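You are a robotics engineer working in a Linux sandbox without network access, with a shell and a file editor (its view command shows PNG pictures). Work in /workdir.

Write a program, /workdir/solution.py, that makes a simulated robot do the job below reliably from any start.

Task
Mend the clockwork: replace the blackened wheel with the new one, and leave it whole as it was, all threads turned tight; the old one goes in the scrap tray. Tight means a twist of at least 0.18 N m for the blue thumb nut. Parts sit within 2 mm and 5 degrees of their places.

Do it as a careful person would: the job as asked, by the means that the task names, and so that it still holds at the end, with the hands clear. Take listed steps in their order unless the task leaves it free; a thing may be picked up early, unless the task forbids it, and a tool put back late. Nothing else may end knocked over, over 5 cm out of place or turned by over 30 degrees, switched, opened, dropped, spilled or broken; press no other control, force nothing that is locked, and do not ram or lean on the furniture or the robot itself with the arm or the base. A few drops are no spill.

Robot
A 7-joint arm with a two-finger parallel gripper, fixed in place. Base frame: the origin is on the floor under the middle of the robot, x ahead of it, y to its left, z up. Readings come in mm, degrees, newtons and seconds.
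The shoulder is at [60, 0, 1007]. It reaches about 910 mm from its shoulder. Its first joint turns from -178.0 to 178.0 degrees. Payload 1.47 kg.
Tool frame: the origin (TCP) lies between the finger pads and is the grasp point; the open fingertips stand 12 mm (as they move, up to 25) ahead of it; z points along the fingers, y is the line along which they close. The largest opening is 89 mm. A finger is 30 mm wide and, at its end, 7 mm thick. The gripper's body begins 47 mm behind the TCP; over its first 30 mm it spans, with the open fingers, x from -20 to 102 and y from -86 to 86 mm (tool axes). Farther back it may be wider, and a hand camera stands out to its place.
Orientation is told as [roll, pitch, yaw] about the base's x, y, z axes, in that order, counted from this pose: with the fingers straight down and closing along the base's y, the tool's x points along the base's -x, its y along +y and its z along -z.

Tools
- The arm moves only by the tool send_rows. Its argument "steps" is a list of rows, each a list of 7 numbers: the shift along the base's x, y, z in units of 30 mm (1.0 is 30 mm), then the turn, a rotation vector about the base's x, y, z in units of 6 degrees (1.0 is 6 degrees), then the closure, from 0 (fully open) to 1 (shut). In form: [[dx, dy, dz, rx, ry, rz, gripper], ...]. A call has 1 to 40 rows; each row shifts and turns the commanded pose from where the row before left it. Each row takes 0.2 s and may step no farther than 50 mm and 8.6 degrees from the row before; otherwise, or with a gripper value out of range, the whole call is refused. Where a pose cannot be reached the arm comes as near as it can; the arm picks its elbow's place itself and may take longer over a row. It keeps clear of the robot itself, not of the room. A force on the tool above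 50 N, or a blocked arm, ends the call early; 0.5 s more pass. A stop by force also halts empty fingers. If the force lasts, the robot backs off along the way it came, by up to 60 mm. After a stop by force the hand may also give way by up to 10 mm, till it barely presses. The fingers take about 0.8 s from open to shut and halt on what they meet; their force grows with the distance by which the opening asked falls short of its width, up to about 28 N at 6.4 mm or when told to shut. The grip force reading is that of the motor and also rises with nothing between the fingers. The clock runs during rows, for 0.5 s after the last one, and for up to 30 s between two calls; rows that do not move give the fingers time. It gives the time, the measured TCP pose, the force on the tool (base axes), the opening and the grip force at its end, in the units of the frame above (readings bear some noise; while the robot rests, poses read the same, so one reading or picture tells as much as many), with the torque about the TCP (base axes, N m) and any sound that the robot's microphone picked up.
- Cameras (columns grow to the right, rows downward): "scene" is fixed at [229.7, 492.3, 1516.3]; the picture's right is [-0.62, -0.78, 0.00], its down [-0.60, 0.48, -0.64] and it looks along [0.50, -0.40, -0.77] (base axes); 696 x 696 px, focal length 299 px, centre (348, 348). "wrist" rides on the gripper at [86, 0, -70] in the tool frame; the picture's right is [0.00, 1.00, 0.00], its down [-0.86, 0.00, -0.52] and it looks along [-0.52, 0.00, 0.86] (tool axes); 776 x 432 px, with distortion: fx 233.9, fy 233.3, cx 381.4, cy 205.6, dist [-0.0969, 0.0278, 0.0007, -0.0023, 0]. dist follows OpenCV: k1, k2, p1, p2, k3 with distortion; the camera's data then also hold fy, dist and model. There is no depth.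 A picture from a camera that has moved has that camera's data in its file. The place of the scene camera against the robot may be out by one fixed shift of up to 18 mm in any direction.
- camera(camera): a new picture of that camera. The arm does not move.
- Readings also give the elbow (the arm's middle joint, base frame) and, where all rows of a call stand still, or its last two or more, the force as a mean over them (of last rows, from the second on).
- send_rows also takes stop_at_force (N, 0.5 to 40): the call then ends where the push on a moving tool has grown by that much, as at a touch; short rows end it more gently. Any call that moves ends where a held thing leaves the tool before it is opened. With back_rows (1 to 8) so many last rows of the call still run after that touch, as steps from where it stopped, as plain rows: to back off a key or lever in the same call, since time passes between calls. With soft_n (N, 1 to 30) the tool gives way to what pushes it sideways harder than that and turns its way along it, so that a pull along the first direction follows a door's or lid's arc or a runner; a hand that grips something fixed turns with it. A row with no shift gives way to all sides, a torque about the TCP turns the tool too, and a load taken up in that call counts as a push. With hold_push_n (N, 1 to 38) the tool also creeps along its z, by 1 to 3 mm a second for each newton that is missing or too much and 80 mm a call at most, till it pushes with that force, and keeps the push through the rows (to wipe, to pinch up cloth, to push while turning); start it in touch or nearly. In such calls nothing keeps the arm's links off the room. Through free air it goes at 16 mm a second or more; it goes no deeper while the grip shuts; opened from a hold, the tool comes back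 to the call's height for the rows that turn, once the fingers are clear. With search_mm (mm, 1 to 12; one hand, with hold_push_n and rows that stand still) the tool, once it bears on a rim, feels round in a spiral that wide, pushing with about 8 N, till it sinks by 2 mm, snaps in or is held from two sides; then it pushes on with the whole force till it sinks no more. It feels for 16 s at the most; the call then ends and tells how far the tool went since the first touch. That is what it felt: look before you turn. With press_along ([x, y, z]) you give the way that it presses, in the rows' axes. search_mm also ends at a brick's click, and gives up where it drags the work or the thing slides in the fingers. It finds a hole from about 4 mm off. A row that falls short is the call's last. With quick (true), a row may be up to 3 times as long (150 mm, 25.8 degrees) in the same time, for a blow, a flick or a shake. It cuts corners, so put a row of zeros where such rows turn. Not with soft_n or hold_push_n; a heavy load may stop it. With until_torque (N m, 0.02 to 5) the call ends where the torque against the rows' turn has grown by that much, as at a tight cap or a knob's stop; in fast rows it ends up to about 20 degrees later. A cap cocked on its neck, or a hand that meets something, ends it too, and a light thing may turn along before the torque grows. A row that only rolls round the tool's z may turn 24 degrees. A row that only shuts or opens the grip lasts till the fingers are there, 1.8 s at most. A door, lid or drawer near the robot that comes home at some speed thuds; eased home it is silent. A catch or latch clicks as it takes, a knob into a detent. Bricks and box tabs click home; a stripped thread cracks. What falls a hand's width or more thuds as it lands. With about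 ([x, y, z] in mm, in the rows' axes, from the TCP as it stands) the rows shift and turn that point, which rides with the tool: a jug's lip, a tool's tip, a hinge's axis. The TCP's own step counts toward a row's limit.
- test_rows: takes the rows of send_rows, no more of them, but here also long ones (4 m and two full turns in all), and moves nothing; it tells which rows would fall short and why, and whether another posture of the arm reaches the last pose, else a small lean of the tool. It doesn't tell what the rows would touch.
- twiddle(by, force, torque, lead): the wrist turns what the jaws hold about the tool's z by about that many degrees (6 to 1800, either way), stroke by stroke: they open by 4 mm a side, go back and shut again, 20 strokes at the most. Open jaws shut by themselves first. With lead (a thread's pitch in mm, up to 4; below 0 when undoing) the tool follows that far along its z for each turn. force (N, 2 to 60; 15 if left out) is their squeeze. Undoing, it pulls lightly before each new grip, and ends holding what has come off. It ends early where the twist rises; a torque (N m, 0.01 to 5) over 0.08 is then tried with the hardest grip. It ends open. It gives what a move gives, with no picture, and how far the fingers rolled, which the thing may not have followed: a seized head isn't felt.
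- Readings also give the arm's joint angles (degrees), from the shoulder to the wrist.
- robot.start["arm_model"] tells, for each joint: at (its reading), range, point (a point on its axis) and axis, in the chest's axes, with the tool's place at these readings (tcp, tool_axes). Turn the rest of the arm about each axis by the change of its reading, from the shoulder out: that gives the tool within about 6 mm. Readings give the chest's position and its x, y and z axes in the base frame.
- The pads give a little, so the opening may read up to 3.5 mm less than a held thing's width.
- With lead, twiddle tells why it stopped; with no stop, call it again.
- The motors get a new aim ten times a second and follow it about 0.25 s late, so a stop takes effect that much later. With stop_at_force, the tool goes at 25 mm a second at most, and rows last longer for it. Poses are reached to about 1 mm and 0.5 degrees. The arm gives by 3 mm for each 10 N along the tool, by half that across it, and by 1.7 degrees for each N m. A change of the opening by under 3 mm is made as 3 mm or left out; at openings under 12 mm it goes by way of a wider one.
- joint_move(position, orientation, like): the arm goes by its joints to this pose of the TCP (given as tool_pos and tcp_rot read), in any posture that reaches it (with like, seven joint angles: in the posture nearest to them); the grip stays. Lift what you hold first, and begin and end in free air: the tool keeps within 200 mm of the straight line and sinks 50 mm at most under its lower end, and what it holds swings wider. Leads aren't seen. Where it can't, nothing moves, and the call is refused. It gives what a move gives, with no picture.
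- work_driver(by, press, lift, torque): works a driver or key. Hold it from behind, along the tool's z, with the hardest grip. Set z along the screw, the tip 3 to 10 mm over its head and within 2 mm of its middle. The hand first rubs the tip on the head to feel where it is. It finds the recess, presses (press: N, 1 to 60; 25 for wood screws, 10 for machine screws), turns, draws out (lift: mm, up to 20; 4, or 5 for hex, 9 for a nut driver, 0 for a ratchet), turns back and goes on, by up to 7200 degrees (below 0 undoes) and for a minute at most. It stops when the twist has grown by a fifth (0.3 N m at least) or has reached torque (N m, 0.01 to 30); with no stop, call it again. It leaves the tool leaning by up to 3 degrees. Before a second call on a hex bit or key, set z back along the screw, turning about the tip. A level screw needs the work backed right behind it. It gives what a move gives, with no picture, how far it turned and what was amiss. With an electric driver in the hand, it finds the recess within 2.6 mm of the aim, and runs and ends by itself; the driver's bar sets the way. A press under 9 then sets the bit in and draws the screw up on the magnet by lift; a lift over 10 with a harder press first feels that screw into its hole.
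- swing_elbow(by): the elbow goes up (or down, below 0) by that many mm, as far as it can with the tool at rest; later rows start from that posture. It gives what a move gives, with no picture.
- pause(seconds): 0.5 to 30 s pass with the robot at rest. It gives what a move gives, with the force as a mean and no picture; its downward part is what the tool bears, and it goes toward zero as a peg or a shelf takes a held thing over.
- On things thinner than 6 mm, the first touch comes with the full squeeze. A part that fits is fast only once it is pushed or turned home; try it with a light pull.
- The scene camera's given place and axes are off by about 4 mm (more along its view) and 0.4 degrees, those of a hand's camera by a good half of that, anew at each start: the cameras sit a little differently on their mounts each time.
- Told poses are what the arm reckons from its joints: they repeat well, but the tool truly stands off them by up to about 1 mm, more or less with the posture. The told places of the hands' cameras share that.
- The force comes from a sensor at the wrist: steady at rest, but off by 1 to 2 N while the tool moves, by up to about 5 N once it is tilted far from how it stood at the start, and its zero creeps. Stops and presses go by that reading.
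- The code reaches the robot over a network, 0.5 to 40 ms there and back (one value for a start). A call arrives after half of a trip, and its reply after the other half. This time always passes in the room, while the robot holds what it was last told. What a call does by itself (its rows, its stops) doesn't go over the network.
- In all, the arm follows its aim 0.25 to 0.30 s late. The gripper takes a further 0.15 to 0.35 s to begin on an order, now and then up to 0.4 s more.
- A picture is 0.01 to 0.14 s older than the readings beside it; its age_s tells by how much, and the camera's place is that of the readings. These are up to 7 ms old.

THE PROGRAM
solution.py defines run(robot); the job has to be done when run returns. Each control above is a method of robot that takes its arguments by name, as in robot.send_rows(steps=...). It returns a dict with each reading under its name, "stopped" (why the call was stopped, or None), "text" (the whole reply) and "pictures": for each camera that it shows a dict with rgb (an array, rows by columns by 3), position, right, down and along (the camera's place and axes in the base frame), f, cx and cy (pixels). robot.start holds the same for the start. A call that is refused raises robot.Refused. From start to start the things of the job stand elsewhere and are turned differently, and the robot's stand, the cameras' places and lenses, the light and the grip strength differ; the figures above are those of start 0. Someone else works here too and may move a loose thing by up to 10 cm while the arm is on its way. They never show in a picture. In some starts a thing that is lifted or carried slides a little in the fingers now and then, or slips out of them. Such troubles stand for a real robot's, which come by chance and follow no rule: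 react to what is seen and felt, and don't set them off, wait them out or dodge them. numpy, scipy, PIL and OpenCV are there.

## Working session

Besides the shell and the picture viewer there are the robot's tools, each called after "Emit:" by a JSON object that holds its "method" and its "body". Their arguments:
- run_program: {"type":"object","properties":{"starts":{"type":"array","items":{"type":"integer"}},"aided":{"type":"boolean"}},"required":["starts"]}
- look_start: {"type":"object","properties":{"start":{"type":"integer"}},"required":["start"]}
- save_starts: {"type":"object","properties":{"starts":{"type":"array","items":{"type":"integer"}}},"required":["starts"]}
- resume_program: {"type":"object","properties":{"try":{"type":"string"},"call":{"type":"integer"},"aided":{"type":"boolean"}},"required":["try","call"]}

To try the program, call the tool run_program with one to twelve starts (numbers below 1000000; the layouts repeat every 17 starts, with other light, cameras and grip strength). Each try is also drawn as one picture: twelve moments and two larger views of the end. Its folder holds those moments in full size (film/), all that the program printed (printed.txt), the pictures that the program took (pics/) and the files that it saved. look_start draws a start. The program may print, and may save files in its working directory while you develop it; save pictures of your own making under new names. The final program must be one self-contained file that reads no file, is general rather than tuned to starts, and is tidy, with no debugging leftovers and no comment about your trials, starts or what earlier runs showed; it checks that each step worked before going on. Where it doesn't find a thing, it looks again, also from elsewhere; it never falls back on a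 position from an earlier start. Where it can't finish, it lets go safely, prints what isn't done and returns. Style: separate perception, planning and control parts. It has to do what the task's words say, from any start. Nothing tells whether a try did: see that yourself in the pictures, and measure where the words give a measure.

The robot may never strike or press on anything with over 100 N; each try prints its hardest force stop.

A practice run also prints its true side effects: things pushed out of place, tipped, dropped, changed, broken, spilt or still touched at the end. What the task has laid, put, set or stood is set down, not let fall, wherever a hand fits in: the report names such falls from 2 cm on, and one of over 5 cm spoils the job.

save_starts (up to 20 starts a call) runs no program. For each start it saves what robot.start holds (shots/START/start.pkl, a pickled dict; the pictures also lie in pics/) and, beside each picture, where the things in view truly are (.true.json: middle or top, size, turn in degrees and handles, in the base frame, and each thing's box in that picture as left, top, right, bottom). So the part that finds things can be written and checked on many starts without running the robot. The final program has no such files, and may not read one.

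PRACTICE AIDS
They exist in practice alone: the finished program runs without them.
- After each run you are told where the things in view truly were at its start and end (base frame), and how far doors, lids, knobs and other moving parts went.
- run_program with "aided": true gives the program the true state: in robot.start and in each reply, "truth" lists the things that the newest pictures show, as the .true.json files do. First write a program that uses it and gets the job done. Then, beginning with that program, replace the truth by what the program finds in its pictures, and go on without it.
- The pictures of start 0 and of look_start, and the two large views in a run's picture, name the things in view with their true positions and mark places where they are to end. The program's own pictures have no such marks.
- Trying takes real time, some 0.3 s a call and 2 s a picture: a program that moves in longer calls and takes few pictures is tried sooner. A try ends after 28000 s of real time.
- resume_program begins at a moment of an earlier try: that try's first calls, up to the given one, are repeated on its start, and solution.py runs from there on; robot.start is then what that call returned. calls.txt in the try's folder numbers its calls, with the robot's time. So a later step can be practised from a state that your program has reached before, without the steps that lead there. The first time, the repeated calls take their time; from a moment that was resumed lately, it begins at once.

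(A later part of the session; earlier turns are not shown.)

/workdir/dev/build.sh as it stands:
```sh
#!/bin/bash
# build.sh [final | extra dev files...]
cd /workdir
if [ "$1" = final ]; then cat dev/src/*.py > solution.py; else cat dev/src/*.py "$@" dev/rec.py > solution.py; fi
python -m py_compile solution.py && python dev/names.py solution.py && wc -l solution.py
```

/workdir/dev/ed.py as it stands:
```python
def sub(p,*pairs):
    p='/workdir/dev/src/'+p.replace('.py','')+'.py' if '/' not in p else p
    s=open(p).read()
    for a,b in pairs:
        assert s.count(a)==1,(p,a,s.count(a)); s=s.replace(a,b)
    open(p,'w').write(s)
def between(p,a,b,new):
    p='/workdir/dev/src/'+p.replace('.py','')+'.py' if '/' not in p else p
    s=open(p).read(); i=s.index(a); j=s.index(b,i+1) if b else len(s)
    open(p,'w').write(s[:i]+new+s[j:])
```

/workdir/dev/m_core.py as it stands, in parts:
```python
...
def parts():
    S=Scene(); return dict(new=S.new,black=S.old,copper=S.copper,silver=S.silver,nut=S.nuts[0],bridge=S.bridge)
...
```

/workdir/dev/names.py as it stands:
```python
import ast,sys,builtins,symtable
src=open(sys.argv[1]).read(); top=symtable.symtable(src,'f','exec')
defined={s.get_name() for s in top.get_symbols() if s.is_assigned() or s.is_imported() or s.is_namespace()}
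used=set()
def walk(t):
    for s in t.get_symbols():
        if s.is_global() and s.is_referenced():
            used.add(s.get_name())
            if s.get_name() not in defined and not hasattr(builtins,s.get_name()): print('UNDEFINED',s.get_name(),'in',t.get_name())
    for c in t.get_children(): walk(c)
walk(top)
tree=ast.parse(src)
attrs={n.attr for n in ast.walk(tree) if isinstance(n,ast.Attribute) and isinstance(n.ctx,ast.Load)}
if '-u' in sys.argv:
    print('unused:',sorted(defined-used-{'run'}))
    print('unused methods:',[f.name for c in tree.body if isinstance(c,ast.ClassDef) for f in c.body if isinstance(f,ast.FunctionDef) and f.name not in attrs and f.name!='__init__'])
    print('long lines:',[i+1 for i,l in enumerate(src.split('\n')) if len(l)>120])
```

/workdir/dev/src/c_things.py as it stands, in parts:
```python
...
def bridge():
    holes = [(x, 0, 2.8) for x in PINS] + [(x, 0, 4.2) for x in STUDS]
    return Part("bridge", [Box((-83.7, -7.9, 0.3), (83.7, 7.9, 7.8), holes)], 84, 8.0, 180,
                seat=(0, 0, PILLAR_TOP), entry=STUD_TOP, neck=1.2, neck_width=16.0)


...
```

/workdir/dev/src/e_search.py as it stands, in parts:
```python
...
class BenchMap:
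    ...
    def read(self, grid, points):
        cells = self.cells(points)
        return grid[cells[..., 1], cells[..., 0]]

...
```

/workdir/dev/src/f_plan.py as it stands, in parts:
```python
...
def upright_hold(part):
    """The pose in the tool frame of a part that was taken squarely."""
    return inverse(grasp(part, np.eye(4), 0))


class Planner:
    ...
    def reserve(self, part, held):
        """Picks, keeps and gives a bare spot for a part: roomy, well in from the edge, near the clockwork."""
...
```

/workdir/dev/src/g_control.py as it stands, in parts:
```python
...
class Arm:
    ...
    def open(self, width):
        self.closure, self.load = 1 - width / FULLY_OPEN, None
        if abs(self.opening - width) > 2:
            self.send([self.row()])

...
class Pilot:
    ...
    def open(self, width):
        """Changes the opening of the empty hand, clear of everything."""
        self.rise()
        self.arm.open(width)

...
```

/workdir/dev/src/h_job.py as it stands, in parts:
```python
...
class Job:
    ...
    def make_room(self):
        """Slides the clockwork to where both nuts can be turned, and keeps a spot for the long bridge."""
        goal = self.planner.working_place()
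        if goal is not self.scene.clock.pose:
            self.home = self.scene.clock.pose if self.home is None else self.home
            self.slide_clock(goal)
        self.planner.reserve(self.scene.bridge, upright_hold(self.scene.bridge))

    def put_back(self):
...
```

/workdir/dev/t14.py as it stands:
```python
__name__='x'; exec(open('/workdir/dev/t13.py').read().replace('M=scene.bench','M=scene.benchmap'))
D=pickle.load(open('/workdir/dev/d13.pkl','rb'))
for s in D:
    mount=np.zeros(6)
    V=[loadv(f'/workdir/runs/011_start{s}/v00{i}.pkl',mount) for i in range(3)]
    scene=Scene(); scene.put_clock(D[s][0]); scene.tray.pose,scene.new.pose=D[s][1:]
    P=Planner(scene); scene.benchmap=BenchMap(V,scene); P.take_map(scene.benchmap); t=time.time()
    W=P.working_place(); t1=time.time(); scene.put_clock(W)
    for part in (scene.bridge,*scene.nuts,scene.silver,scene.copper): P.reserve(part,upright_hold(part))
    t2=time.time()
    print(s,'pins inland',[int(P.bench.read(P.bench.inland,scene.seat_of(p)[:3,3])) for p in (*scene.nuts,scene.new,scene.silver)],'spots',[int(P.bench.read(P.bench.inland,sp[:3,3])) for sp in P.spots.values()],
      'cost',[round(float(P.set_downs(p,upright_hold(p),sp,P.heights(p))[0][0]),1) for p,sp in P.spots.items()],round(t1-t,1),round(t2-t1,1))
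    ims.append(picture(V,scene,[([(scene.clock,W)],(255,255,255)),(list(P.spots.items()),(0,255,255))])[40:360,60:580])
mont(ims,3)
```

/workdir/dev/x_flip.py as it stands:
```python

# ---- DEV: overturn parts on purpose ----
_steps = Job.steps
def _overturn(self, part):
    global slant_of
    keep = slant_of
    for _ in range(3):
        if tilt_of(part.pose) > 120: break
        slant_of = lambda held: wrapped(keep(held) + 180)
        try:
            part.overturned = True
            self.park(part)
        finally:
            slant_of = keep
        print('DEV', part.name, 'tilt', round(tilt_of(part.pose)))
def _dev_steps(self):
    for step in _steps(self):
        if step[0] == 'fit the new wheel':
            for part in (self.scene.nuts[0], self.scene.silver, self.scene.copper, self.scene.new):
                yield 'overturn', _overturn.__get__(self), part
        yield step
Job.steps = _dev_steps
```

View /workdir/dev/m0.png

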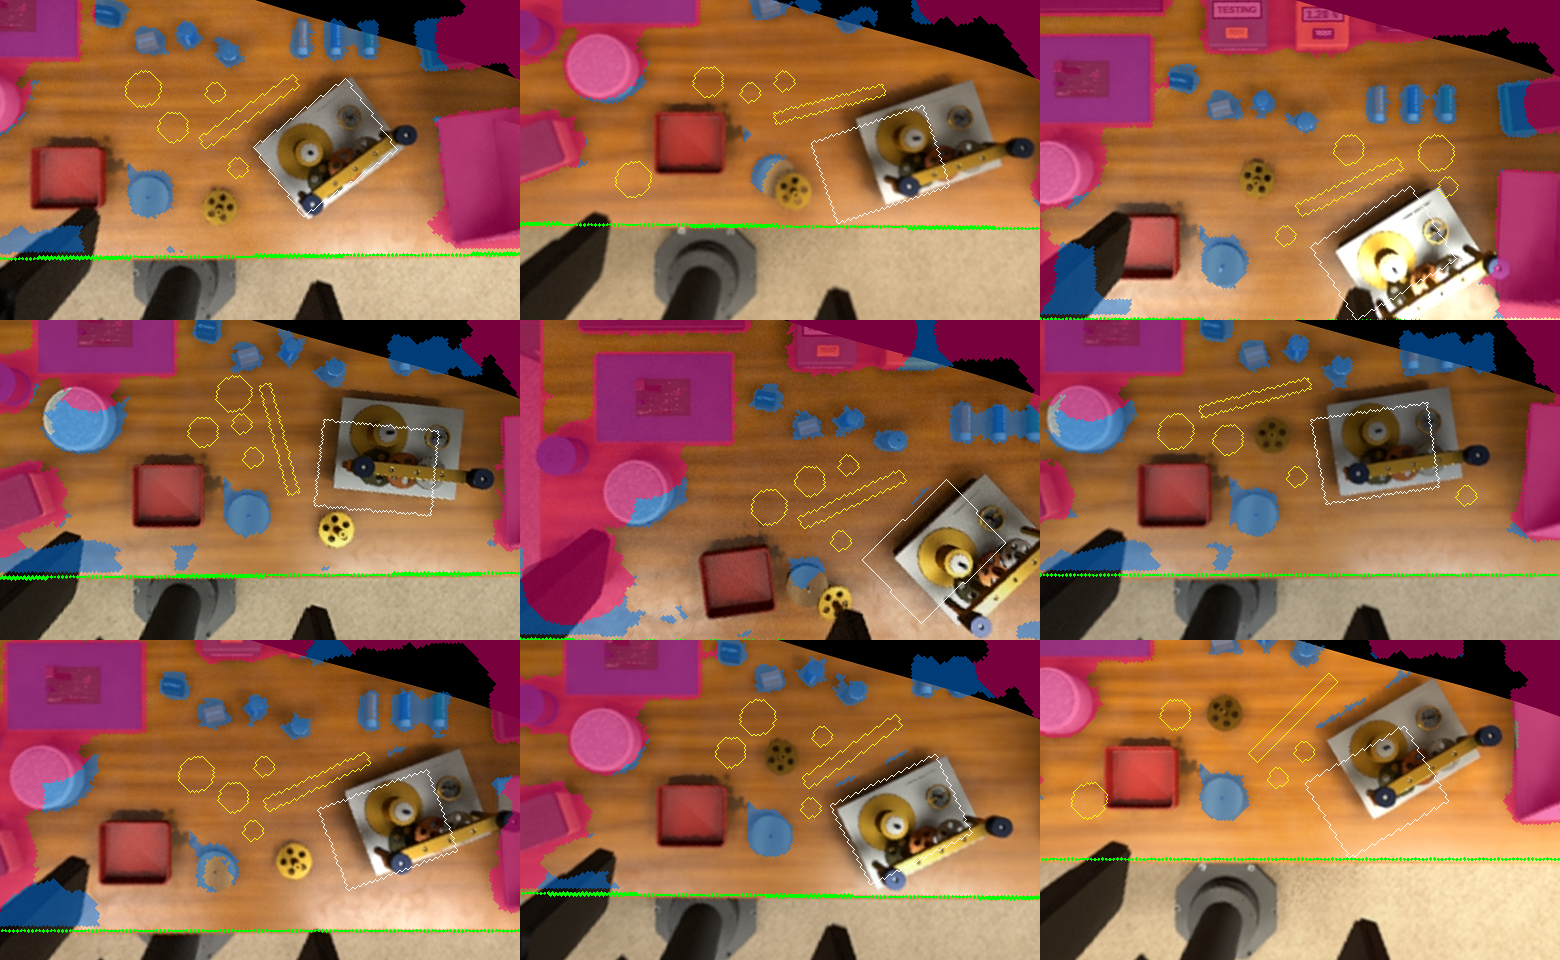

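```bash
cd /workdir && python - <<'E'
exec(open('/workdir/dev/ed.py').read())
sub('h_job',('''and keeps a spot for the long bridge."""''','''and keeps spots for the large parts."""'''),
('''        self.planner.reserve(self.scene.bridge, upright_hold(self.scene.bridge))
''','''        for part in (self.scene.bridge, self.scene.copper, self.scene.silver):
            self.planner.reserve(part, upright_hold(part))
'''))
E
sed -i 's/(scene.bridge,\*scene.nuts,scene.silver,scene.copper): P.reserve/(scene.bridge,scene.copper,scene.silver,*scene.nuts): P.reserve/' dev/t14.py; python dev/t14.py
```

```text
1 pins inland [97, 178, 119, 156] spots [217, 234, 143, 172, 223] cost [0.7, 0.1, 0.1, 0.1, 0.0] 0.0 8.4
2 pins inland [42, 88, 54, 74] spots [183, 222, 221, 176, 132] cost [0.4, 0.1, 0.1, 0.8, 0.6] 1.8 8.4
3 pins inland [37, 115, 60, 95] spots [201, 208, 127, 252, 223] cost [0.7, 0.1, 0.1, 0.1, 0.1] 0.5 6.4
5 pins inland [135, 123, 135, 126] spots [204, 193, 261, 237, 210] cost [1.5, 0.1, 0.1, 0.1, 0.1] 0.4 5.5
9 pins inland [65, 168, 94, 139] spots [214, 259, 152, 109, 186] cost [0.7, 0.1, 0.0, 0.4, 0.0] 0.7 6.1
12 pins inland [141, 161, 147, 155] spots [265, 113, 147, 203, 209] cost [1.0, 0.2, 0.0, 0.1, 0.0] 0.3 4.6
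13 pins inland [98, 147, 113, 132] spots [223, 251, 149, 206, 274] cost [0.7, 0.0, 0.0, 0.0, 0.1] 0.4 4.9
15 pins inland [55, 122, 73, 101] spots [216, 215, 239, 131, 266] cost [0.9, 0.1, 0.1, 0.1, 0.8] 0.0 4.7
16 pins inland [36, 110, 59, 90] spots [212, 161, 115, 234, 206] cost [1.7, 0.0, 0.1, 0.0, 0.5] 0.8 5.6
```

View /workdir/dev/m0.png

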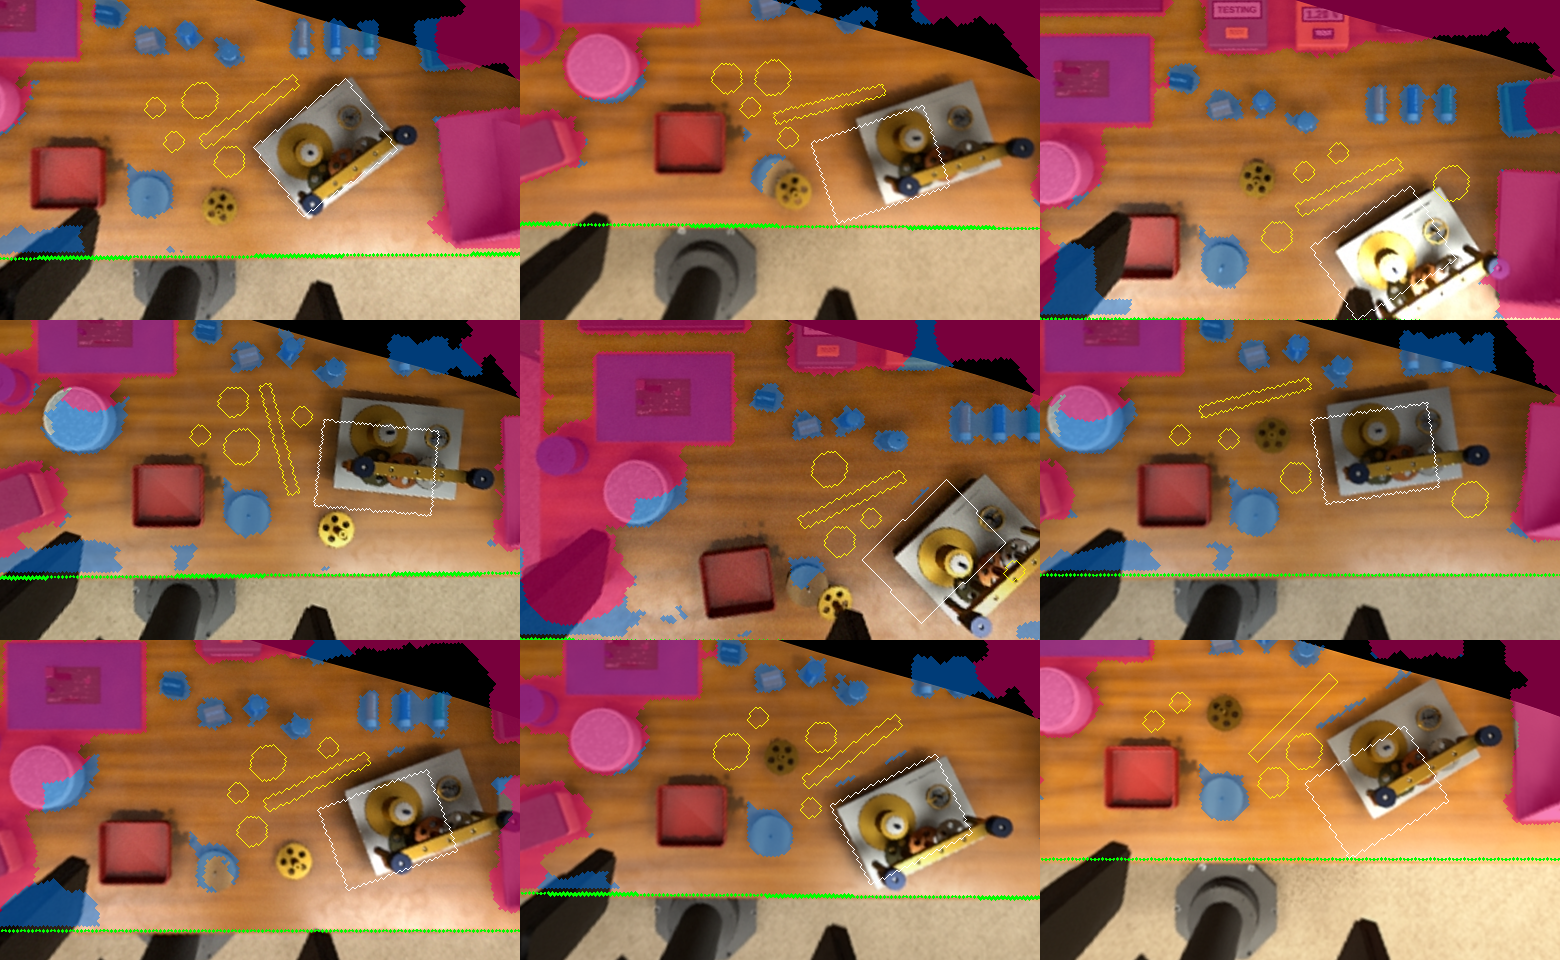

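```bash
cd /workdir && dev/build.sh dev/x_flip.py && for a in "3 2 0.002" "9 5 0.002"; do timeout 570 python dev/mock.py $a 2>&1 | grep -v "rim grip" | tail -22 | cut -c1-150 > /tmp/mk_${a// /_} & done; wait; tail -n 22 /tmp/mk_*
```

```text
1829 solution.py
==> /tmp/mk_3_2_0.002 <==
   tumble 84 -> 54 gap -0.0 lean -56
DEV silver wheel tilt 54
   tumble 138 -> 146 gap 4.0 lean -56
DEV silver wheel tilt 146
   tumble 84 -> 33 gap -0.0 lean -56
DEV copper wheel tilt 33
   tumble 77 -> 33 gap -0.0 lean -56
DEV copper wheel tilt 33
   tumble 77 -> 33 gap -0.0 lean -56
DEV copper wheel tilt 33
   tumble 84 -> 132 gap -0.0 lean -56
DEV new wheel tilt 132
   tumble 48 -> 16 gap -0.0 lean 28
   tumble 62 -> 54 gap -0.0 lean 28
   tumble 96 -> 90 gap -0.0 lean 28
   tumble 6 -> 0 gap 4.3 lean 28
The first thumb nut took a twist of 0.36 N m.
Setback: the second thumb nut slipped out of the fingers.
   tumble 6 -> 0 gap 10.4 lean -56
The second thumb nut took a twist of 0.36 N m.
The clockwork is mended, and the blackened wheel lies in the scrap tray.
END t 1146 [] True [-24, -24] [-0.  0.]

==> /tmp/mk_9_5_0.002 <==
Setback: the blackened wheel slipped out of the fingers.
DEV first thumb nut tilt 90
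   tumble 174 -> 180 gap 6.4 lean 28
DEV first thumb nut tilt 180
   tumble 84 -> 54 gap 0.0 lean -56
DEV silver wheel tilt 54
   tumble 130 -> 146 gap 0.7 lean -56
DEV silver wheel tilt 146
   tumble 84 -> 33 gap 0.0 lean -56
DEV copper wheel tilt 33
   tumble 117 -> 138 gap 0.0 lean -56
DEV copper wheel tilt 138
Setback: the new wheel is not where it was.
Setback: the new wheel slipped out of the fingers.
   tumble 54 -> 33 gap -0.0 lean 28
   tumble 70 -> 54 gap 0.0 lean 28
   tumble 96 -> 90 gap 5.1 lean -56
   tumble 6 -> 0 gap 10.4 lean -56
The first thumb nut took a twist of 0.36 N m.
The second thumb nut took a twist of 0.36 N m.
The clockwork is mended, and the blackened wheel lies in the scrap tray.
END t 1153 [] True [-24, -24] [-0. -0.]
```

```bash
cd /workdir && dev/build.sh
```

```text
1807 solution.py
```

Emit:
{"method": "run_program", "body": {"starts": [137,138,142,147,149,151,141,145,139,152,148,144], "aided": true}}

```text
start 137: the program ran to its end; ended at 966 s after 625 calls; force stops 0; side effects: none; picture: runs/018_start137/film.png
truly, at the start (base frame, mm): clockwork plate middle [673.0, 173.0, 817.0], turned -9.0 degrees; new wheel middle [498.0, 222.0, 795.0], turned 27.0 degrees; copper third wheel middle [669.0, 144.0, 821.0], turned -9.0 degrees; silver escape wheel middle [700.0, 139.0, 821.0], turned -9.0 degrees; brass bridge middle [669.0, 144.0, 841.0], turned -9.0 degrees; blue thumb nut middle [597.0, 155.0, 851.0], turned -9.0 degrees; blue thumb nut middle [740.0, 133.0, 851.0], turned -9.0 degrees; blackened wheel middle [637.0, 149.0, 821.0], turned -9.0 degrees; clock scrap top [375.0, 410.0, 784.0], turned -45.0 degrees; wheel stand middle [435.0, 308.0, 791.0], turned -135.0 degrees; scrap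 tray middle [375.0, 410.0, 791.0], turned -45.0 degrees; small motor middle [668.0, 371.0, 798.0], turned -45.0 degrees; relay middle [597.0, 470.0, 790.0], turned -30.0 degrees; capacitor middle [647.0, 435.0, 795.0], turned -45.0 degrees; flux remover pad middle [364.0, 576.0, 795.0], turned -45.0 degrees
truly, at the end (base frame, mm): clockwork plate middle [673.0, 173.0, 817.0], turned -9.0 degrees; new wheel middle [636.0, 149.0, 821.0], turned 67.0 degrees; copper third wheel middle [668.0, 144.0, 821.0], turned -9.0 degrees; silver escape wheel middle [700.0, 139.0, 821.0], turned 3.0 degrees; brass bridge middle [667.0, 143.0, 841.0], turned -9.0 degrees; blue thumb nut middle [597.0, 155.0, 851.0], turned -18.0 degrees; blue thumb nut middle [739.0, 132.0, 851.0], turned -16.0 degrees; blackened wheel middle [376.0, 410.0, 799.0], turned -14.0 degrees; clock scrap top [375.0, 410.0, 784.0], turned -45.0 degrees; scrap tray middle [375.0, 410.0, 791.0], turned -45.0 degrees; flux remover pad middle [364.0, 576.0, 795.0], turned -45.0 degrees; wheel stand middle [435.0, 308.0, 791.0], turned -135.0 degrees; sponge middle [208.0, 562.0, 796.0], turned -25.0 degrees; relay middle [597.0, 470.0, 790.0], turned -30.0 degrees; suspect relay middle [583.0, 541.0, 790.0], turned -55.0 degrees; faulty circuit board middle [481.0, 651.0, 790.0], turned -45.0 degrees
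truly, parts that move: battery charger power switch slides from 0 (shut) to 12 (open) mm: 0 at the start, 0 to 0 on the way, 0 at the end; battery tester test key slides from 0 (shut) to 3 (open) mm: -0 at the start, -0 to -0 on the way, -0 at the end; parts meter test key slides from 0 (shut) to 3 (open) mm: -0 at the start, -0 to -0 on the way, -0 at the end; repair bench left top drawer slides from 0 (shut) to 384 (open) mm: 0 at the start, 0 to 0 on the way, 0 at the end; uv box start key slides from 0 (shut) to 3 (open) mm: -0 at the start, -0 to -0 on the way, -0 at the end
The first thumb nut took a twist of 0.35 N m.
The second thumb nut took a twist of 0.31 N m.
The clockwork is mended, and the blackened wheel lies in the scrap tray.

start 138: the program ran to its end; ended at 1023 s after 641 calls; force stops 0; side effects: none; picture: runs/018_start138/film.png
truly, at the start (base frame, mm): clockwork plate middle [757.0, 102.0, 817.0], turned -26.0 degrees; new wheel middle [573.0, 186.0, 805.0], turned 180.0 degrees; copper third wheel middle [743.0, 75.0, 821.0], turned -26.0 degrees; silver escape wheel middle [772.0, 61.0, 821.0], turned -26.0 degrees; brass bridge middle [743.0, 75.0, 841.0], turned -26.0 degrees; blue thumb nut middle [679.0, 107.0, 851.0], turned -26.0 degrees; blue thumb nut middle [808.0, 43.0, 851.0], turned -26.0 degrees; blackened wheel middle [715.0, 89.0, 821.0], turned -26.0 degrees; clock scrap top [516.0, 340.0, 784.0], turned -45.0 degrees; sponge middle [350.0, 492.0, 796.0], turned -25.0 degrees; scrap tray middle [516.0, 340.0, 791.0], turned -45.0 degrees; flux remover pad middle [505.0, 506.0, 795.0], turned -45.0 degrees; solder reel middle [463.0, 619.0, 794.0], turned -45.0 degrees
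truly, at the end (base frame, mm): clockwork plate middle [758.0, 103.0, 817.0], turned -26.0 degrees; new wheel middle [716.0, 91.0, 821.0], turned -159.0 degrees; copper third wheel middle [745.0, 77.0, 821.0], turned -25.0 degrees; silver escape wheel middle [773.0, 63.0, 821.0], turned -26.0 degrees; brass bridge middle [744.0, 76.0, 841.0], turned -26.0 degrees; blue thumb nut middle [680.0, 108.0, 851.0], turned -47.0 degrees; blue thumb nut middle [810.0, 45.0, 851.0], turned -85.0 degrees; blackened wheel middle [517.0, 339.0, 799.0], turned -29.0 degrees; clock scrap top [516.0, 340.0, 784.0], turned -45.0 degrees; scrap tray middle [516.0, 340.0, 791.0], turned -45.0 degrees; wheel stand middle [570.0, 213.0, 791.0], turned -143.0 degrees; flux remover pad middle [505.0, 506.0, 795.0], turned -45.0 degrees; sponge middle [350.0, 492.0, 796.0], turned -25.0 degrees; relay middle [739.0, 400.0, 790.0], turned -30.0 degrees; suspect relay middle [725.0, 470.0, 790.0], turned -55.0 degrees; solder reel middle [463.0, 619.0, 794.0], turned -45.0 degrees
truly, parts that move: repair bench left top drawer slides from 0 (shut) to 384 (open) mm: 0 at the start, 0 to 0 on the way, 0 at the end; parts meter test key slides from 0 (shut) to 3 (open) mm: -0 at the start, -0 to -0 on the way, -0 at the end
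Setback: the clockwork did not slide all the way.
The first thumb nut took a twist of 0.37 N m.
The second thumb nut took a twist of 0.36 N m.
The clockwork is mended, and the blackened wheel lies in the scrap tray.

start 142: the program ran to its end; ended at 881 s after 532 calls; force stops 0; side effects: none; picture: runs/018_start142/film.png
truly, at the start (base frame, mm): clockwork plate middle [629.0, 172.0, 817.0], turned -94.0 degrees; new wheel middle [519.0, 304.0, 795.0], turned 33.0 degrees; copper third wheel middle [599.0, 174.0, 821.0], turned -94.0 degrees; silver escape wheel middle [596.0, 142.0, 821.0], turned -94.0 degrees; brass bridge middle [599.0, 174.0, 841.0], turned -94.0 degrees; blue thumb nut middle [604.0, 246.0, 851.0], turned -94.0 degrees; blue thumb nut middle [593.0, 103.0, 851.0], turned -94.0 degrees; blackened wheel middle [601.0, 206.0, 821.0], turned -94.0 degrees; clock scrap top [375.0, 410.0, 784.0], turned -45.0 degrees
truly, at the end (base frame, mm): 
truly, parts that move: battery tester test key slides from 0 (shut) to 3 (open) mm: -0 at the start, -0 to -0 on the way, -0 at the end; parts meter test key slides from 0 (shut) to 3 (open) mm: -0 at the start, -0 to -0 on the way, -0 at the end; battery charger power switch slides from 0 (shut) to 12 (open) mm: 0 at the start, 0 to 0 on the way, 0 at the end; repair bench left top drawer slides from 0 (shut) to 384 (open) mm: 0 at the start, 0 to 0 on the way, 0 at the end
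Setback: the bridge slipped out of the fingers.
Setback: the fingers met something on their way to the bridge.
Setback: the fingers met something on their way to the bridge.
Setback: the fingers met something on their way to the bridge.
Setback: the fingers met something on their way to the bridge.
Setback: something is in the hand's way.
Setback: the fingers met something on their way to the bridge.
Setback: the fingers met something on their way to the bridge.
Stopped: too many setbacks. Not done: fit the bridge; fit the first thumb nut; fit the second thumb nut; leave the clockwork in its place; see that the blackened wheel lies in the scrap tray.

start 147: the program ran to its end; ended at 1389 s after 685 calls; force stops 0; side effects: none; picture: runs/018_start147/film.png
truly, at the start (base frame, mm): clockwork plate middle [667.0, -21.0, 817.0], turned -21.0 degrees; new wheel middle [559.0, 146.0, 795.0], turned -145.0 degrees; copper third wheel middle [656.0, -49.0, 821.0], turned -21.0 degrees; silver escape wheel middle [686.0, -60.0, 821.0], turned -21.0 degrees; brass bridge middle [656.0, -49.0, 841.0], turned -21.0 degrees; blue thumb nut middle [589.0, -22.0, 851.0], turned -21.0 degrees; blue thumb nut middle [723.0, -75.0, 851.0], turned -21.0 degrees; blackened wheel middle [626.0, -37.0, 821.0], turned -21.0 degrees; clock scrap top [445.0, 198.0, 784.0], turned -45.0 degrees; scrap tray middle [445.0, 198.0, 791.0], turned -45.0 degrees; wheel stand middle [506.0, 96.0, 791.0], turned -135.0 degrees; sponge middle [279.0, 350.0, 796.0], turned -25.0 degrees; flux remover pad middle [435.0, 364.0, 795.0], turned -45.0 degrees
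truly, at the end (base frame, mm): clockwork plate middle [667.0, -21.0, 817.0], turned -21.0 degrees; new wheel middle [626.0, -37.0, 821.0], turned -110.0 degrees; copper third wheel middle [657.0, -48.0, 821.0], turned -21.0 degrees; silver escape wheel middle [604.0, 112.0, 795.0], turned -151.0 degrees; brass bridge middle [716.0, 74.0, 784.0], turned -20.0 degrees; blue thumb nut middle [569.0, 74.0, 786.0], turned -54.0 degrees; blue thumb nut middle [614.0, 293.0, 786.0], turned -37.0 degrees; blackened wheel middle [446.0, 197.0, 799.0], turned -44.0 degrees; clock scrap top [445.0, 198.0, 784.0], turned -45.0 degrees
truly, parts that move: parts meter test key slides from 0 (shut) to 3 (open) mm: -0 at the start, -0 to -0 on the way, -0 at the end; battery tester test key slides from 0 (shut) to 3 (open) mm: -0 at the start, -0 to -0 on the way, -0 at the end; battery charger power switch slides from 0 (shut) to 12 (open) mm: 0 at the start, 0 to 0 on the way, 0 at the end; soldering station power switch slides from 0 (shut) to 14 (open) mm: 0 at the start, 0 to 0 on the way, 0 at the end
Setback: the silver wheel slipped out of the fingers.
Setback: the fingers met something on their way to the silver wheel.
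Stopped: the silver wheel cannot be found. Not done: fit the silver wheel; fit the bridge; fit the first thumb nut; fit the second thumb nut; leave the clockwork in its place; see that the blackened wheel lies in the scrap tray.

start 149: the program ran to its end; ended at 1000 s after 653 calls; force stops 0; side effects: none; picture: runs/018_start149/film.png
truly, at the start (base frame, mm): clockwork plate middle [735.0, 62.0, 817.0], turned -25.0 degrees; new wheel middle [562.0, 130.0, 795.0], turned 139.0 degrees; copper third wheel middle [722.0, 35.0, 821.0], turned -25.0 degrees; silver escape wheel middle [751.0, 21.0, 821.0], turned -25.0 degrees; brass bridge middle [722.0, 35.0, 841.0], turned -25.0 degrees; blue thumb nut middle [657.0, 65.0, 851.0], turned -25.0 degrees; blue thumb nut middle [788.0, 5.0, 851.0], turned -25.0 degrees; blackened wheel middle [693.0, 48.0, 821.0], turned -25.0 degrees; clock scrap top [410.0, 304.0, 784.0], turned -45.0 degrees; sponge middle [244.0, 456.0, 796.0], turned -25.0 degrees; scrap tray middle [410.0, 304.0, 791.0], turned -45.0 degrees; flux remover pad middle [399.0, 470.0, 795.0], turned -45.0 degrees; wheel stand middle [470.0, 202.0, 791.0], turned -135.0 degrees; solder reel middle [357.0, 583.0, 794.0], turned -45.0 degrees; faulty circuit board middle [516.0, 545.0, 790.0], turned -45.0 degrees; silicone mat middle [516.0, 545.0, 782.0], turned -45.0 degrees
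truly, at the end (base frame, mm): clockwork plate middle [734.0, 61.0, 817.0], turned -25.0 degrees; new wheel middle [692.0, 48.0, 821.0], turned 166.0 degrees; copper third wheel middle [721.0, 34.0, 821.0], turned -25.0 degrees; silver escape wheel middle [750.0, 21.0, 821.0], turned -25.0 degrees; brass bridge middle [721.0, 35.0, 841.0], turned -25.0 degrees; blue thumb nut middle [656.0, 64.0, 851.0], turned -48.0 degrees; blue thumb nut middle [786.0, 4.0, 851.0], turned -28.0 degrees; blackened wheel middle [410.0, 305.0, 799.0], turned -29.0 degrees; clock scrap top [410.0, 304.0, 784.0], turned -45.0 degrees; scrap tray middle [410.0, 304.0, 791.0], turned -45.0 degrees; flux remover pad middle [399.0, 470.0, 795.0], turned -45.0 degrees; suspect relay middle [619.0, 435.0, 790.0], turned -55.0 degrees; wheel stand middle [470.0, 202.0, 791.0], turned -135.0 degrees; relay middle [633.0, 364.0, 790.0], turned -30.0 degrees; faulty circuit board middle [516.0, 545.0, 790.0], turned -45.0 degrees; silicone mat middle [516.0, 545.0, 782.0], turned -45.0 degrees
truly, parts that move: parts meter test key slides from 0 (shut) to 3 (open) mm: -0 at the start, -0 to -0 on the way, -0 at the end; battery charger power switch slides from 0 (shut) to 12 (open) mm: 0 at the start, 0 to 0 on the way, 0 at the end; battery tester test key slides from 0 (shut) to 3 (open) mm: -0 at the start, -0 to -0 on the way, -0 at the end; repair bench left top drawer slides from 0 (shut) to 384 (open) mm: 0 at the start, 0 to 0 on the way, 0 at the end
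The first thumb nut took a twist of 0.32 N m.
The second thumb nut took a twist of 0.30 N m.
The clockwork is mended, and the blackened wheel lies in the scrap tray.

start 151: the program ran to its end; ended at 1216 s after 787 calls; force stops 0; side effects: none; picture: runs/018_start151/film.png
truly, at the start (base frame, mm): clockwork plate middle [698.0, 78.0, 817.0], turned -18.0 degrees; new wheel middle [634.0, 272.0, 795.0], turned -67.0 degrees; copper third wheel middle [688.0, 50.0, 821.0], turned -18.0 degrees; silver escape wheel middle [719.0, 39.0, 821.0], turned -18.0 degrees; brass bridge middle [688.0, 50.0, 841.0], turned -18.0 degrees; blue thumb nut middle [620.0, 72.0, 851.0], turned -18.0 degrees; blue thumb nut middle [757.0, 27.0, 851.0], turned -18.0 degrees; blackened wheel middle [658.0, 60.0, 821.0], turned -18.0 degrees; clock scrap top [481.0, 304.0, 784.0], turned -45.0 degrees
truly, at the end (base frame, mm): clockwork plate middle [698.0, 78.0, 817.0], turned -18.0 degrees; new wheel middle [658.0, 60.0, 821.0], turned -47.0 degrees; copper third wheel middle [688.0, 50.0, 821.0], turned 72.0 degrees; silver escape wheel middle [719.0, 39.0, 821.0], turned -18.0 degrees; brass bridge middle [689.0, 51.0, 841.0], turned -18.0 degrees; blue thumb nut middle [620.0, 73.0, 851.0], turned 124.0 degrees; blue thumb nut middle [757.0, 27.0, 851.0], turned -33.0 degrees; blackened wheel middle [483.0, 304.0, 799.0], turned -30.0 degrees; clock scrap top [481.0, 304.0, 784.0], turned -45.0 degrees; scrap tray middle [481.0, 304.0, 791.0], turned -45.0 degrees; flux remover pad middle [470.0, 470.0, 795.0], turned -45.0 degrees; wheel stand middle [541.0, 202.0, 791.0], turned -135.0 degrees; sponge middle [315.0, 456.0, 796.0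], turned -25.0 degrees; relay middle [704.0, 364.0, 790.0], turned -30.0 degrees; suspect relay middle [689.0, 435.0, 790.0], turned -55.0 degrees; faulty circuit board middle [587.0, 545.0, 790.0], turned -45.0 degrees
truly, parts that move: parts meter test key slides from 0 (shut) to 3 (open) mm: -0 at the start, -0 to -0 on the way, -0 at the end; battery tester test key slides from 0 (shut) to 3 (open) mm: -0 at the start, -0 to -0 on the way, -0 at the end; repair bench left top drawer slides from 0 (shut) to 384 (open) mm: 0 at the start, 0 to 0 on the way, 0 at the end
Setback: the first thumb nut slipped out of the fingers.
Setback: the copper wheel slipped out of the fingers.
Setback: the silver wheel did not go right home.
Setback: the first thumb nut has turned in the fingers.
Setback: the first thumb nut has turned in the fingers.
The first thumb nut took a twist of 0.32 N m.
The second thumb nut took a twist of 0.35 N m.
The clockwork is mended, and the blackened wheel lies in the scrap tray.

start 141: the program ran to its end; ended at 1198 s after 762 calls; force stops 0; side effects: none; picture: runs/018_start141/film.png
truly, at the start (base frame, mm): clockwork plate middle [758.0, 122.0, 817.0], turned -51.0 degrees; new wheel middle [617.0, 94.0, 795.0], turned 125.0 degrees; copper third wheel middle [735.0, 103.0, 821.0], turned -51.0 degrees; silver escape wheel middle [755.0, 78.0, 821.0], turned -51.0 degrees; brass bridge middle [735.0, 103.0, 841.0], turned -51.0 degrees; blue thumb nut middle [690.0, 159.0, 851.0], turned -51.0 degrees; blue thumb nut middle [781.0, 47.0, 851.0], turned -51.0 degrees; blackened wheel middle [715.0, 128.0, 821.0], turned -51.0 degrees; clock scrap top [481.0, 304.0, 784.0], turned -45.0 degrees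; sponge middle [315.0, 456.0, 796.0], turned -25.0 degrees; flux remover pad middle [470.0, 470.0, 795.0], turned -45.0 degrees; scrap tray middle [481.0, 304.0, 791.0], turned -45.0 degrees; solder reel middle [428.0, 583.0, 794.0], turned -45.0 degrees; wheel stand middle [541.0, 202.0, 791.0], turned -135.0 degrees
truly, at the end (base frame, mm): clockwork plate middle [736.0, 113.0, 817.0], turned -63.0 degrees; new wheel middle [695.0, 128.0, 821.0], turned 128.0 degrees; copper third wheel middle [710.0, 100.0, 821.0], turned -63.0 degrees; silver escape wheel middle [724.0, 71.0, 821.0], turned -107.0 degrees; brass bridge middle [709.0, 99.0, 841.0], turned -63.0 degrees; blue thumb nut middle [677.0, 164.0, 851.0], turned 59.0 degrees; blue thumb nut middle [725.0, 31.0, 818.0], turned -57.0 degrees; blackened wheel middle [482.0, 304.0, 799.0], turned -29.0 degrees; clock scrap top [481.0, 304.0, 784.0], turned -45.0 degrees; wheel stand middle [541.0, 202.0, 791.0], turned -135.0 degrees; small motor middle [774.0, 265.0, 798.0], turned -45.0 degrees; scrap tray middle [481.0, 304.0, 791.0], turned -45.0 degrees; double-a battery middle [870.0, 205.0, 787.0], turned -45.0 degrees; capacitor middle [753.0, 329.0, 795.0], turned -45.0 degrees; double-a battery middle [905.0, 170.0, 787.0], turned -45.0 degrees
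truly, parts that move: parts meter test key slides from 0 (shut) to 3 (open) mm: -0 at the start, -0 to -0 on the way, -0 at the end; battery tester test key slides from 0 (shut) to 3 (open) mm: -0 at the start, -0 to -0 on the way, -0 at the end
Setback: the silver wheel slipped out of the fingers.
Setback: the copper wheel slipped out of the fingers.
The first thumb nut took a twist of 0.33 N m.
Setback: the fingers missed the second thumb nut.
Setback: the fingers met something on their way to the second thumb nut.
Setback: the fingers met something on their way to the second thumb nut.
Setback: the fingers met something on their way to the second thumb nut.
Setback: the fingers met something on their way to the second thumb nut.
Setback: the fingers met something on their way to the second thumb nut.
Setback: the fingers met something on their way to the second thumb nut.
Setback: the fingers met something on their way to the second thumb nut.
Stopped: too many setbacks. Not done: fit the second thumb nut; leave the clockwork in its place; see that the blackened wheel lies in the scrap tray.

start 145: the program ran to its end; ended at 1062 s after 668 calls; force stops 0; side effects: none; picture: runs/018_start145/film.png
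truly, at the start (base frame, mm): clockwork plate middle [705.0, -21.0, 817.0], turned -2.0 degrees; new wheel middle [516.0, 47.0, 796.0], turned -124.0 degrees; copper third wheel middle [704.0, -51.0, 821.0], turned -2.0 degrees; silver escape wheel middle [736.0, -52.0, 821.0], turned -2.0 degrees; brass bridge middle [704.0, -51.0, 841.0], turned -2.0 degrees; blue thumb nut middle [632.0, -48.0, 851.0], turned -2.0 degrees; blue thumb nut middle [776.0, -53.0, 851.0], turned -2.0 degrees; blackened wheel middle [672.0, -49.0, 821.0], turned -2.0 degrees; clock scrap top [442.0, 173.0, 784.0], turned -37.0 degrees; wheel stand middle [506.0, 96.0, 791.0], turned -135.0 degrees
truly, at the end (base frame, mm): clockwork plate middle [703.0, -20.0, 817.0], turned -1.0 degrees; new wheel middle [670.0, -49.0, 821.0], turned -61.0 degrees; copper third wheel middle [702.0, -49.0, 821.0], turned -16.0 degrees; silver escape wheel middle [734.0, -50.0, 821.0], turned -15.0 degrees; brass bridge middle [702.0, -49.0, 841.0], turned -1.0 degrees; blue thumb nut middle [630.0, -48.0, 851.0], turned -9.0 degrees; blue thumb nut middle [774.0, -51.0, 851.0], turned -8.0 degrees; blackened wheel middle [442.0, 172.0, 799.0], turned -37.0 degrees; clock scrap top [442.0, 173.0, 784.0], turned -38.0 degrees; relay middle [668.0, 258.0, 790.0], turned -30.0 degrees; scrap tray middle [442.0, 173.0, 791.0], turned -38.0 degrees; suspect relay middle [654.0, 329.0, 790.0], turned -55.0 degrees; flux remover pad middle [435.0, 364.0, 795.0], turned -45.0 degrees; wheel stand middle [506.0, 96.0, 791.0], turned -135.0 degrees; capacitor middle [718.0, 223.0, 795.0], turned -45.0 degrees; parts meter test key middle [759.0, 313.0, 810.0], slid to -0.0 (shut 0.0, open 3.0)
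truly, parts that move: battery tester test key slides from 0 (shut) to 3 (open) mm: -0 at the start, -0 to -0 on the way, -0 at the end; parts meter test key slides from 0 (shut) to 3 (open) mm: -0 at the start, -0 to -0 on the way, -0 at the end; repair bench left top drawer slides from 0 (shut) to 384 (open) mm: 0 at the start, 0 to 0 on the way, 0 at the end
Setback: the copper wheel slipped out of the fingers.
The first thumb nut took a twist of 0.35 N m.
The second thumb nut took a twist of 0.36 N m.
The clockwork is mended, and the blackened wheel lies in the scrap tray.

start 139: the program ran to its end; ended at 991 s after 656 calls; force stops 0; side effects: none; picture: runs/018_start139/film.png
truly, at the start (base frame, mm): clockwork plate middle [602.0, 26.0, 817.0], turned -13.0 degrees; new wheel middle [523.0, 254.0, 795.0], turned -180.0 degrees; copper third wheel middle [595.0, -4.0, 821.0], turned -13.0 degrees; silver escape wheel middle [626.0, -11.0, 821.0], turned -13.0 degrees; brass bridge middle [595.0, -4.0, 841.0], turned -13.0 degrees; blue thumb nut middle [525.0, 13.0, 851.0], turned -13.0 degrees; blue thumb nut middle [665.0, -20.0, 851.0], turned -13.0 degrees; blackened wheel middle [564.0, 4.0, 821.0], turned -13.0 degrees; clock scrap top [339.0, 304.0, 784.0], turned -45.0 degrees; wheel stand middle [399.0, 202.0, 791.0], turned -135.0 degrees; scrap tray middle [339.0, 304.0, 791.0], turned -45.0 degrees; small motor middle [633.0, 265.0, 798.0], turned -45.0 degrees; relay middle [562.0, 364.0, 790.0], turned -30.0 degrees; capacitor middle [612.0, 329.0, 795.0], turned -45.0 degrees; suspect relay middle [548.0, 435.0, 790.0], turned -55.0 degrees; flux remover pad middle [329.0, 470.0, 795.0], turned -45.0 degrees
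truly, at the end (base frame, mm): clockwork plate middle [603.0, 23.0, 817.0], turned -13.0 degrees; new wheel middle [564.0, 1.0, 821.0], turned -149.0 degrees; copper third wheel middle [596.0, -6.0, 821.0], turned -12.0 degrees; silver escape wheel middle [626.0, -14.0, 821.0], turned -13.0 degrees; brass bridge middle [596.0, -6.0, 841.0], turned -13.0 degrees; blue thumb nut middle [526.0, 10.0, 851.0], turned -29.0 degrees; blue thumb nut middle [666.0, -23.0, 851.0], turned 116.0 degrees; blackened wheel middle [339.0, 305.0, 799.0], turned -29.0 degrees; clock scrap top [339.0, 304.0, 784.0], turned -45.0 degrees; flux remover pad middle [329.0, 470.0, 795.0], turned -45.0 degrees; scrap tray middle [339.0, 304.0, 791.0], turned -45.0 degrees; suspect relay middle [548.0, 435.0, 790.0], turned -55.0 degrees; faulty circuit board middle [445.0, 545.0, 790.0], turned -45.0 degrees; silicone mat middle [445.0, 545.0, 782.0], turned -45.0 degrees; relay middle [562.0, 364.0, 790.0], turned -30.0 degrees; solder reel middle [286.0, 583.0, 794.0], turned -45.0 degrees
truly, parts that move: battery tester test key slides from 0 (shut) to 3 (open) mm: -0 at the start, -0 to -0 on the way, -0 at the end; parts meter test key slides from 0 (shut) to 3 (open) mm: -0 at the start, -0 to -0 on the way, -0 at the end; repair bench left top drawer slides from 0 (shut) to 384 (open) mm: 0 at the start, 0 to 0 on the way, 0 at the end; battery charger power switch slides from 0 (shut) to 12 (open) mm: 0 at the start, 0 to 0 on the way, 0 at the end
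The first thumb nut took a twist of 0.35 N m.
The second thumb nut took a twist of 0.31 N m.
The clockwork is mended, and the blackened wheel lies in the scrap tray.

start 152: the program ran to its end; ended at 1131 s after 725 calls; force stops 0; side effects: clock nut1 on the floor; picture: runs/018_start152/film.png
truly, at the start (base frame, mm): clockwork plate middle [737.0, 178.0, 817.0], turned -14.0 degrees; new wheel middle [595.0, 394.0, 795.0], turned 20.0 degrees; copper third wheel middle [730.0, 149.0, 821.0], turned -14.0 degrees; silver escape wheel middle [761.0, 141.0, 821.0], turned -14.0 degrees; brass bridge middle [730.0, 149.0, 841.0], turned -14.0 degrees; blue thumb nut middle [660.0, 167.0, 851.0], turned -14.0 degrees; blue thumb nut middle [799.0, 131.0, 851.0], turned -14.0 degrees; blackened wheel middle [699.0, 157.0, 821.0], turned -14.0 degrees; clock scrap top [445.0, 410.0, 784.0], turned -45.0 degrees; wheel stand middle [506.0, 308.0, 791.0], turned -135.0 degrees
truly, at the end (base frame, mm): clockwork plate middle [675.0, 174.0, 817.0], turned -16.0 degrees; new wheel middle [636.0, 154.0, 821.0], turned 163.0 degrees; copper third wheel middle [667.0, 146.0, 821.0], turned -18.0 degrees; silver escape wheel middle [697.0, 137.0, 821.0], turned -12.0 degrees; brass bridge middle [666.0, 145.0, 841.0], turned -16.0 degrees; blue thumb nut middle [165.0, 543.0, 6.0], turned 104.0 degrees; blue thumb nut middle [579.0, 332.0, 786.0], turned 3.0 degrees; blackened wheel middle [445.0, 412.0, 799.0], turned -30.0 degrees; clock scrap top [445.0, 410.0, 784.0], turned -45.0 degrees; wheel stand middle [506.0, 308.0, 791.0], turned -135.0 degrees; scrap tray middle [445.0, 410.0, 791.0], turned -45.0 degrees; small motor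 middle [739.0, 371.0, 798.0], turned -45.0 degrees; relay middle [668.0, 470.0, 790.0], turned -30.0 degrees; capacitor middle [718.0, 435.0, 795.0], turned -45.0 degrees; suspect relay middle [654.0, 541.0, 790.0], turned -55.0 degrees; flux remover pad middle [435.0, 576.0, 795.0], turned -45.0 degrees
truly, parts that move: parts meter test key slides from 0 (shut) to 3 (open) mm: -0 at the start, -0 to -0 on the way, -0 at the end; battery tester test key slides from 0 (shut) to 3 (open) mm: -0 at the start, -0 to -0 on the way, -0 at the end
Setback: the second thumb nut slipped out of the fingers.
Setback: the copper wheel slipped out of the fingers.
Setback: the fingers missed the first thumb nut.
Setback: the first thumb nut is not where it was.
Setback: the first thumb nut is not where it was.
Setback: the fingers met something on their way to the first thumb nut.
Setback: the fingers missed the first thumb nut.
Setback: the first thumb nut is not where it was.
Setback: the fingers met something on their way to the first thumb nut.
Setback: the first thumb nut is not where it was.
Stopped: too many setbacks. Not done: fit the first thumb nut; fit the second thumb nut; leave the clockwork in its place; see that the blackened wheel lies in the scrap tray.

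start 148: the program ran to its end; ended at 1139 s after 733 calls; force stops 0; side effects: none; picture: runs/018_start148/film.png
truly, at the start (base frame, mm): clockwork plate middle [718.0, 174.0, 817.0], turned -37.0 degrees; new wheel middle [604.0, 301.0, 795.0], turned 46.0 degrees; copper third wheel middle [700.0, 150.0, 821.0], turned -37.0 degrees; silver escape wheel middle [725.0, 131.0, 821.0], turned -37.0 degrees; brass bridge middle [700.0, 150.0, 841.0], turned -37.0 degrees; blue thumb nut middle [642.0, 193.0, 851.0], turned -37.0 degrees; blue thumb nut middle [758.0, 107.0, 851.0], turned -37.0 degrees; blackened wheel middle [674.0, 169.0, 821.0], turned -37.0 degrees; clock scrap top [445.0, 339.0, 784.0], turned -45.0 degrees; wheel stand middle [506.0, 237.0, 791.0], turned -135.0 degrees; scrap tray middle [445.0, 339.0, 791.0], turned -45.0 degrees
truly, at the end (base frame, mm): clockwork plate middle [703.0, 166.0, 817.0], turned -37.0 degrees; new wheel middle [660.0, 161.0, 821.0], turned 56.0 degrees; copper third wheel middle [685.0, 142.0, 821.0], turned -37.0 degrees; silver escape wheel middle [711.0, 122.0, 821.0], turned -37.0 degrees; brass bridge middle [683.0, 171.0, 822.0], turned -29.0 degrees; blue thumb nut middle [557.0, 348.0, 786.0], turned -66.0 degrees; blue thumb nut middle [509.0, 389.0, 786.0], turned 79.0 degrees; blackened wheel middle [445.0, 339.0, 799.0], turned -29.0 degrees; clock scrap top [445.0, 339.0, 784.0], turned -45.0 degrees; sponge middle [279.0, 491.0, 796.0], turned -25.0 degrees; solder reel middle [392.0, 619.0, 794.0], turned -45.0 degrees
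truly, parts that move: parts meter test key slides from 0 (shut) to 3 (open) mm: -0 at the start, -0 to -0 on the way, -0 at the end; battery tester test key slides from 0 (shut) to 3 (open) mm: -0 at the start, -0 to -0 on the way, -0 at the end; repair bench left top drawer slides from 0 (shut) to 384 (open) mm: 0 at the start, 0 to 0 on the way, 0 at the end; battery charger power switch slides from 0 (shut) to 12 (open) mm: 0 at the start, 0 to 0 on the way, 0 at the end
Setback: the new wheel is not where it was.
Setback: the bridge slipped out of the fingers.
Stopped: the bridge cannot be found. Not done: fit the bridge; fit the first thumb nut; fit the second thumb nut; leave the clockwork in its place; see that the blackened wheel lies in the scrap tray.

start 144: the program ran to its end; ended at 984 s after 654 calls; force stops 0; side effects: none; picture: runs/018_start144/film.png
truly, at the start (base frame, mm): clockwork plate middle [659.0, 127.0, 817.0], turned -38.0 degrees; new wheel middle [530.0, 213.0, 795.0], turned 104.0 degrees; copper third wheel middle [641.0, 103.0, 821.0], turned -38.0 degrees; silver escape wheel middle [666.0, 83.0, 821.0], turned -38.0 degrees; brass bridge middle [641.0, 103.0, 841.0], turned -38.0 degrees; blue thumb nut middle [584.0, 147.0, 851.0], turned -38.0 degrees; blue thumb nut middle [698.0, 59.0, 851.0], turned -38.0 degrees; blackened wheel middle [616.0, 123.0, 821.0], turned -38.0 degrees; clock scrap top [410.0, 375.0, 784.0], turned -45.0 degrees; wheel stand middle [470.0, 272.0, 791.0], turned -135.0 degrees
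truly, at the end (base frame, mm): clockwork plate middle [662.0, 127.0, 817.0], turned -38.0 degrees; new wheel middle [618.0, 122.0, 821.0], turned 109.0 degrees; copper third wheel middle [643.0, 103.0, 821.0], turned -37.0 degrees; silver escape wheel middle [668.0, 83.0, 821.0], turned -38.0 degrees; brass bridge middle [643.0, 103.0, 841.0], turned -38.0 degrees; blue thumb nut middle [586.0, 147.0, 851.0], turned -58.0 degrees; blue thumb nut middle [700.0, 59.0, 851.0], turned 86.0 degrees; blackened wheel middle [410.0, 375.0, 799.0], turned -30.0 degrees; clock scrap top [410.0, 375.0, 784.0], turned -45.0 degrees; scrap tray middle [410.0, 375.0, 791.0], turned -45.0 degrees; flux remover pad middle [399.0, 541.0, 795.0], turned -45.0 degrees; wheel stand middle [470.0, 272.0, 791.0], turned -135.0 degrees; sponge middle [244.0, 527.0, 796.0], turned -25.0 degrees; relay middle [633.0, 435.0, 790.0], turned -30.0 degrees; suspect relay middle [619.0, 506.0, 790.0], turned -55.0 degrees; faulty circuit board middle [516.0, 615.0, 790.0], turned -45.0 degrees
truly, parts that move: parts meter test key slides from 0 (shut) to 3 (open) mm: -0 at the start, -0 to -0 on the way, -0 at the end; battery tester test key slides from 0 (shut) to 3 (open) mm: -0 at the start, -0 to -0 on the way, -0 at the end; repair bench left top drawer slides from 0 (shut) to 384 (open) mm: 0 at the start, 0 to 0 on the way, 0 at the end
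The first thumb nut took a twist of 0.40 N m.
The second thumb nut took a twist of 0.33 N m.
The clockwork is mended, and the blackened wheel lies in the scrap tray.
```

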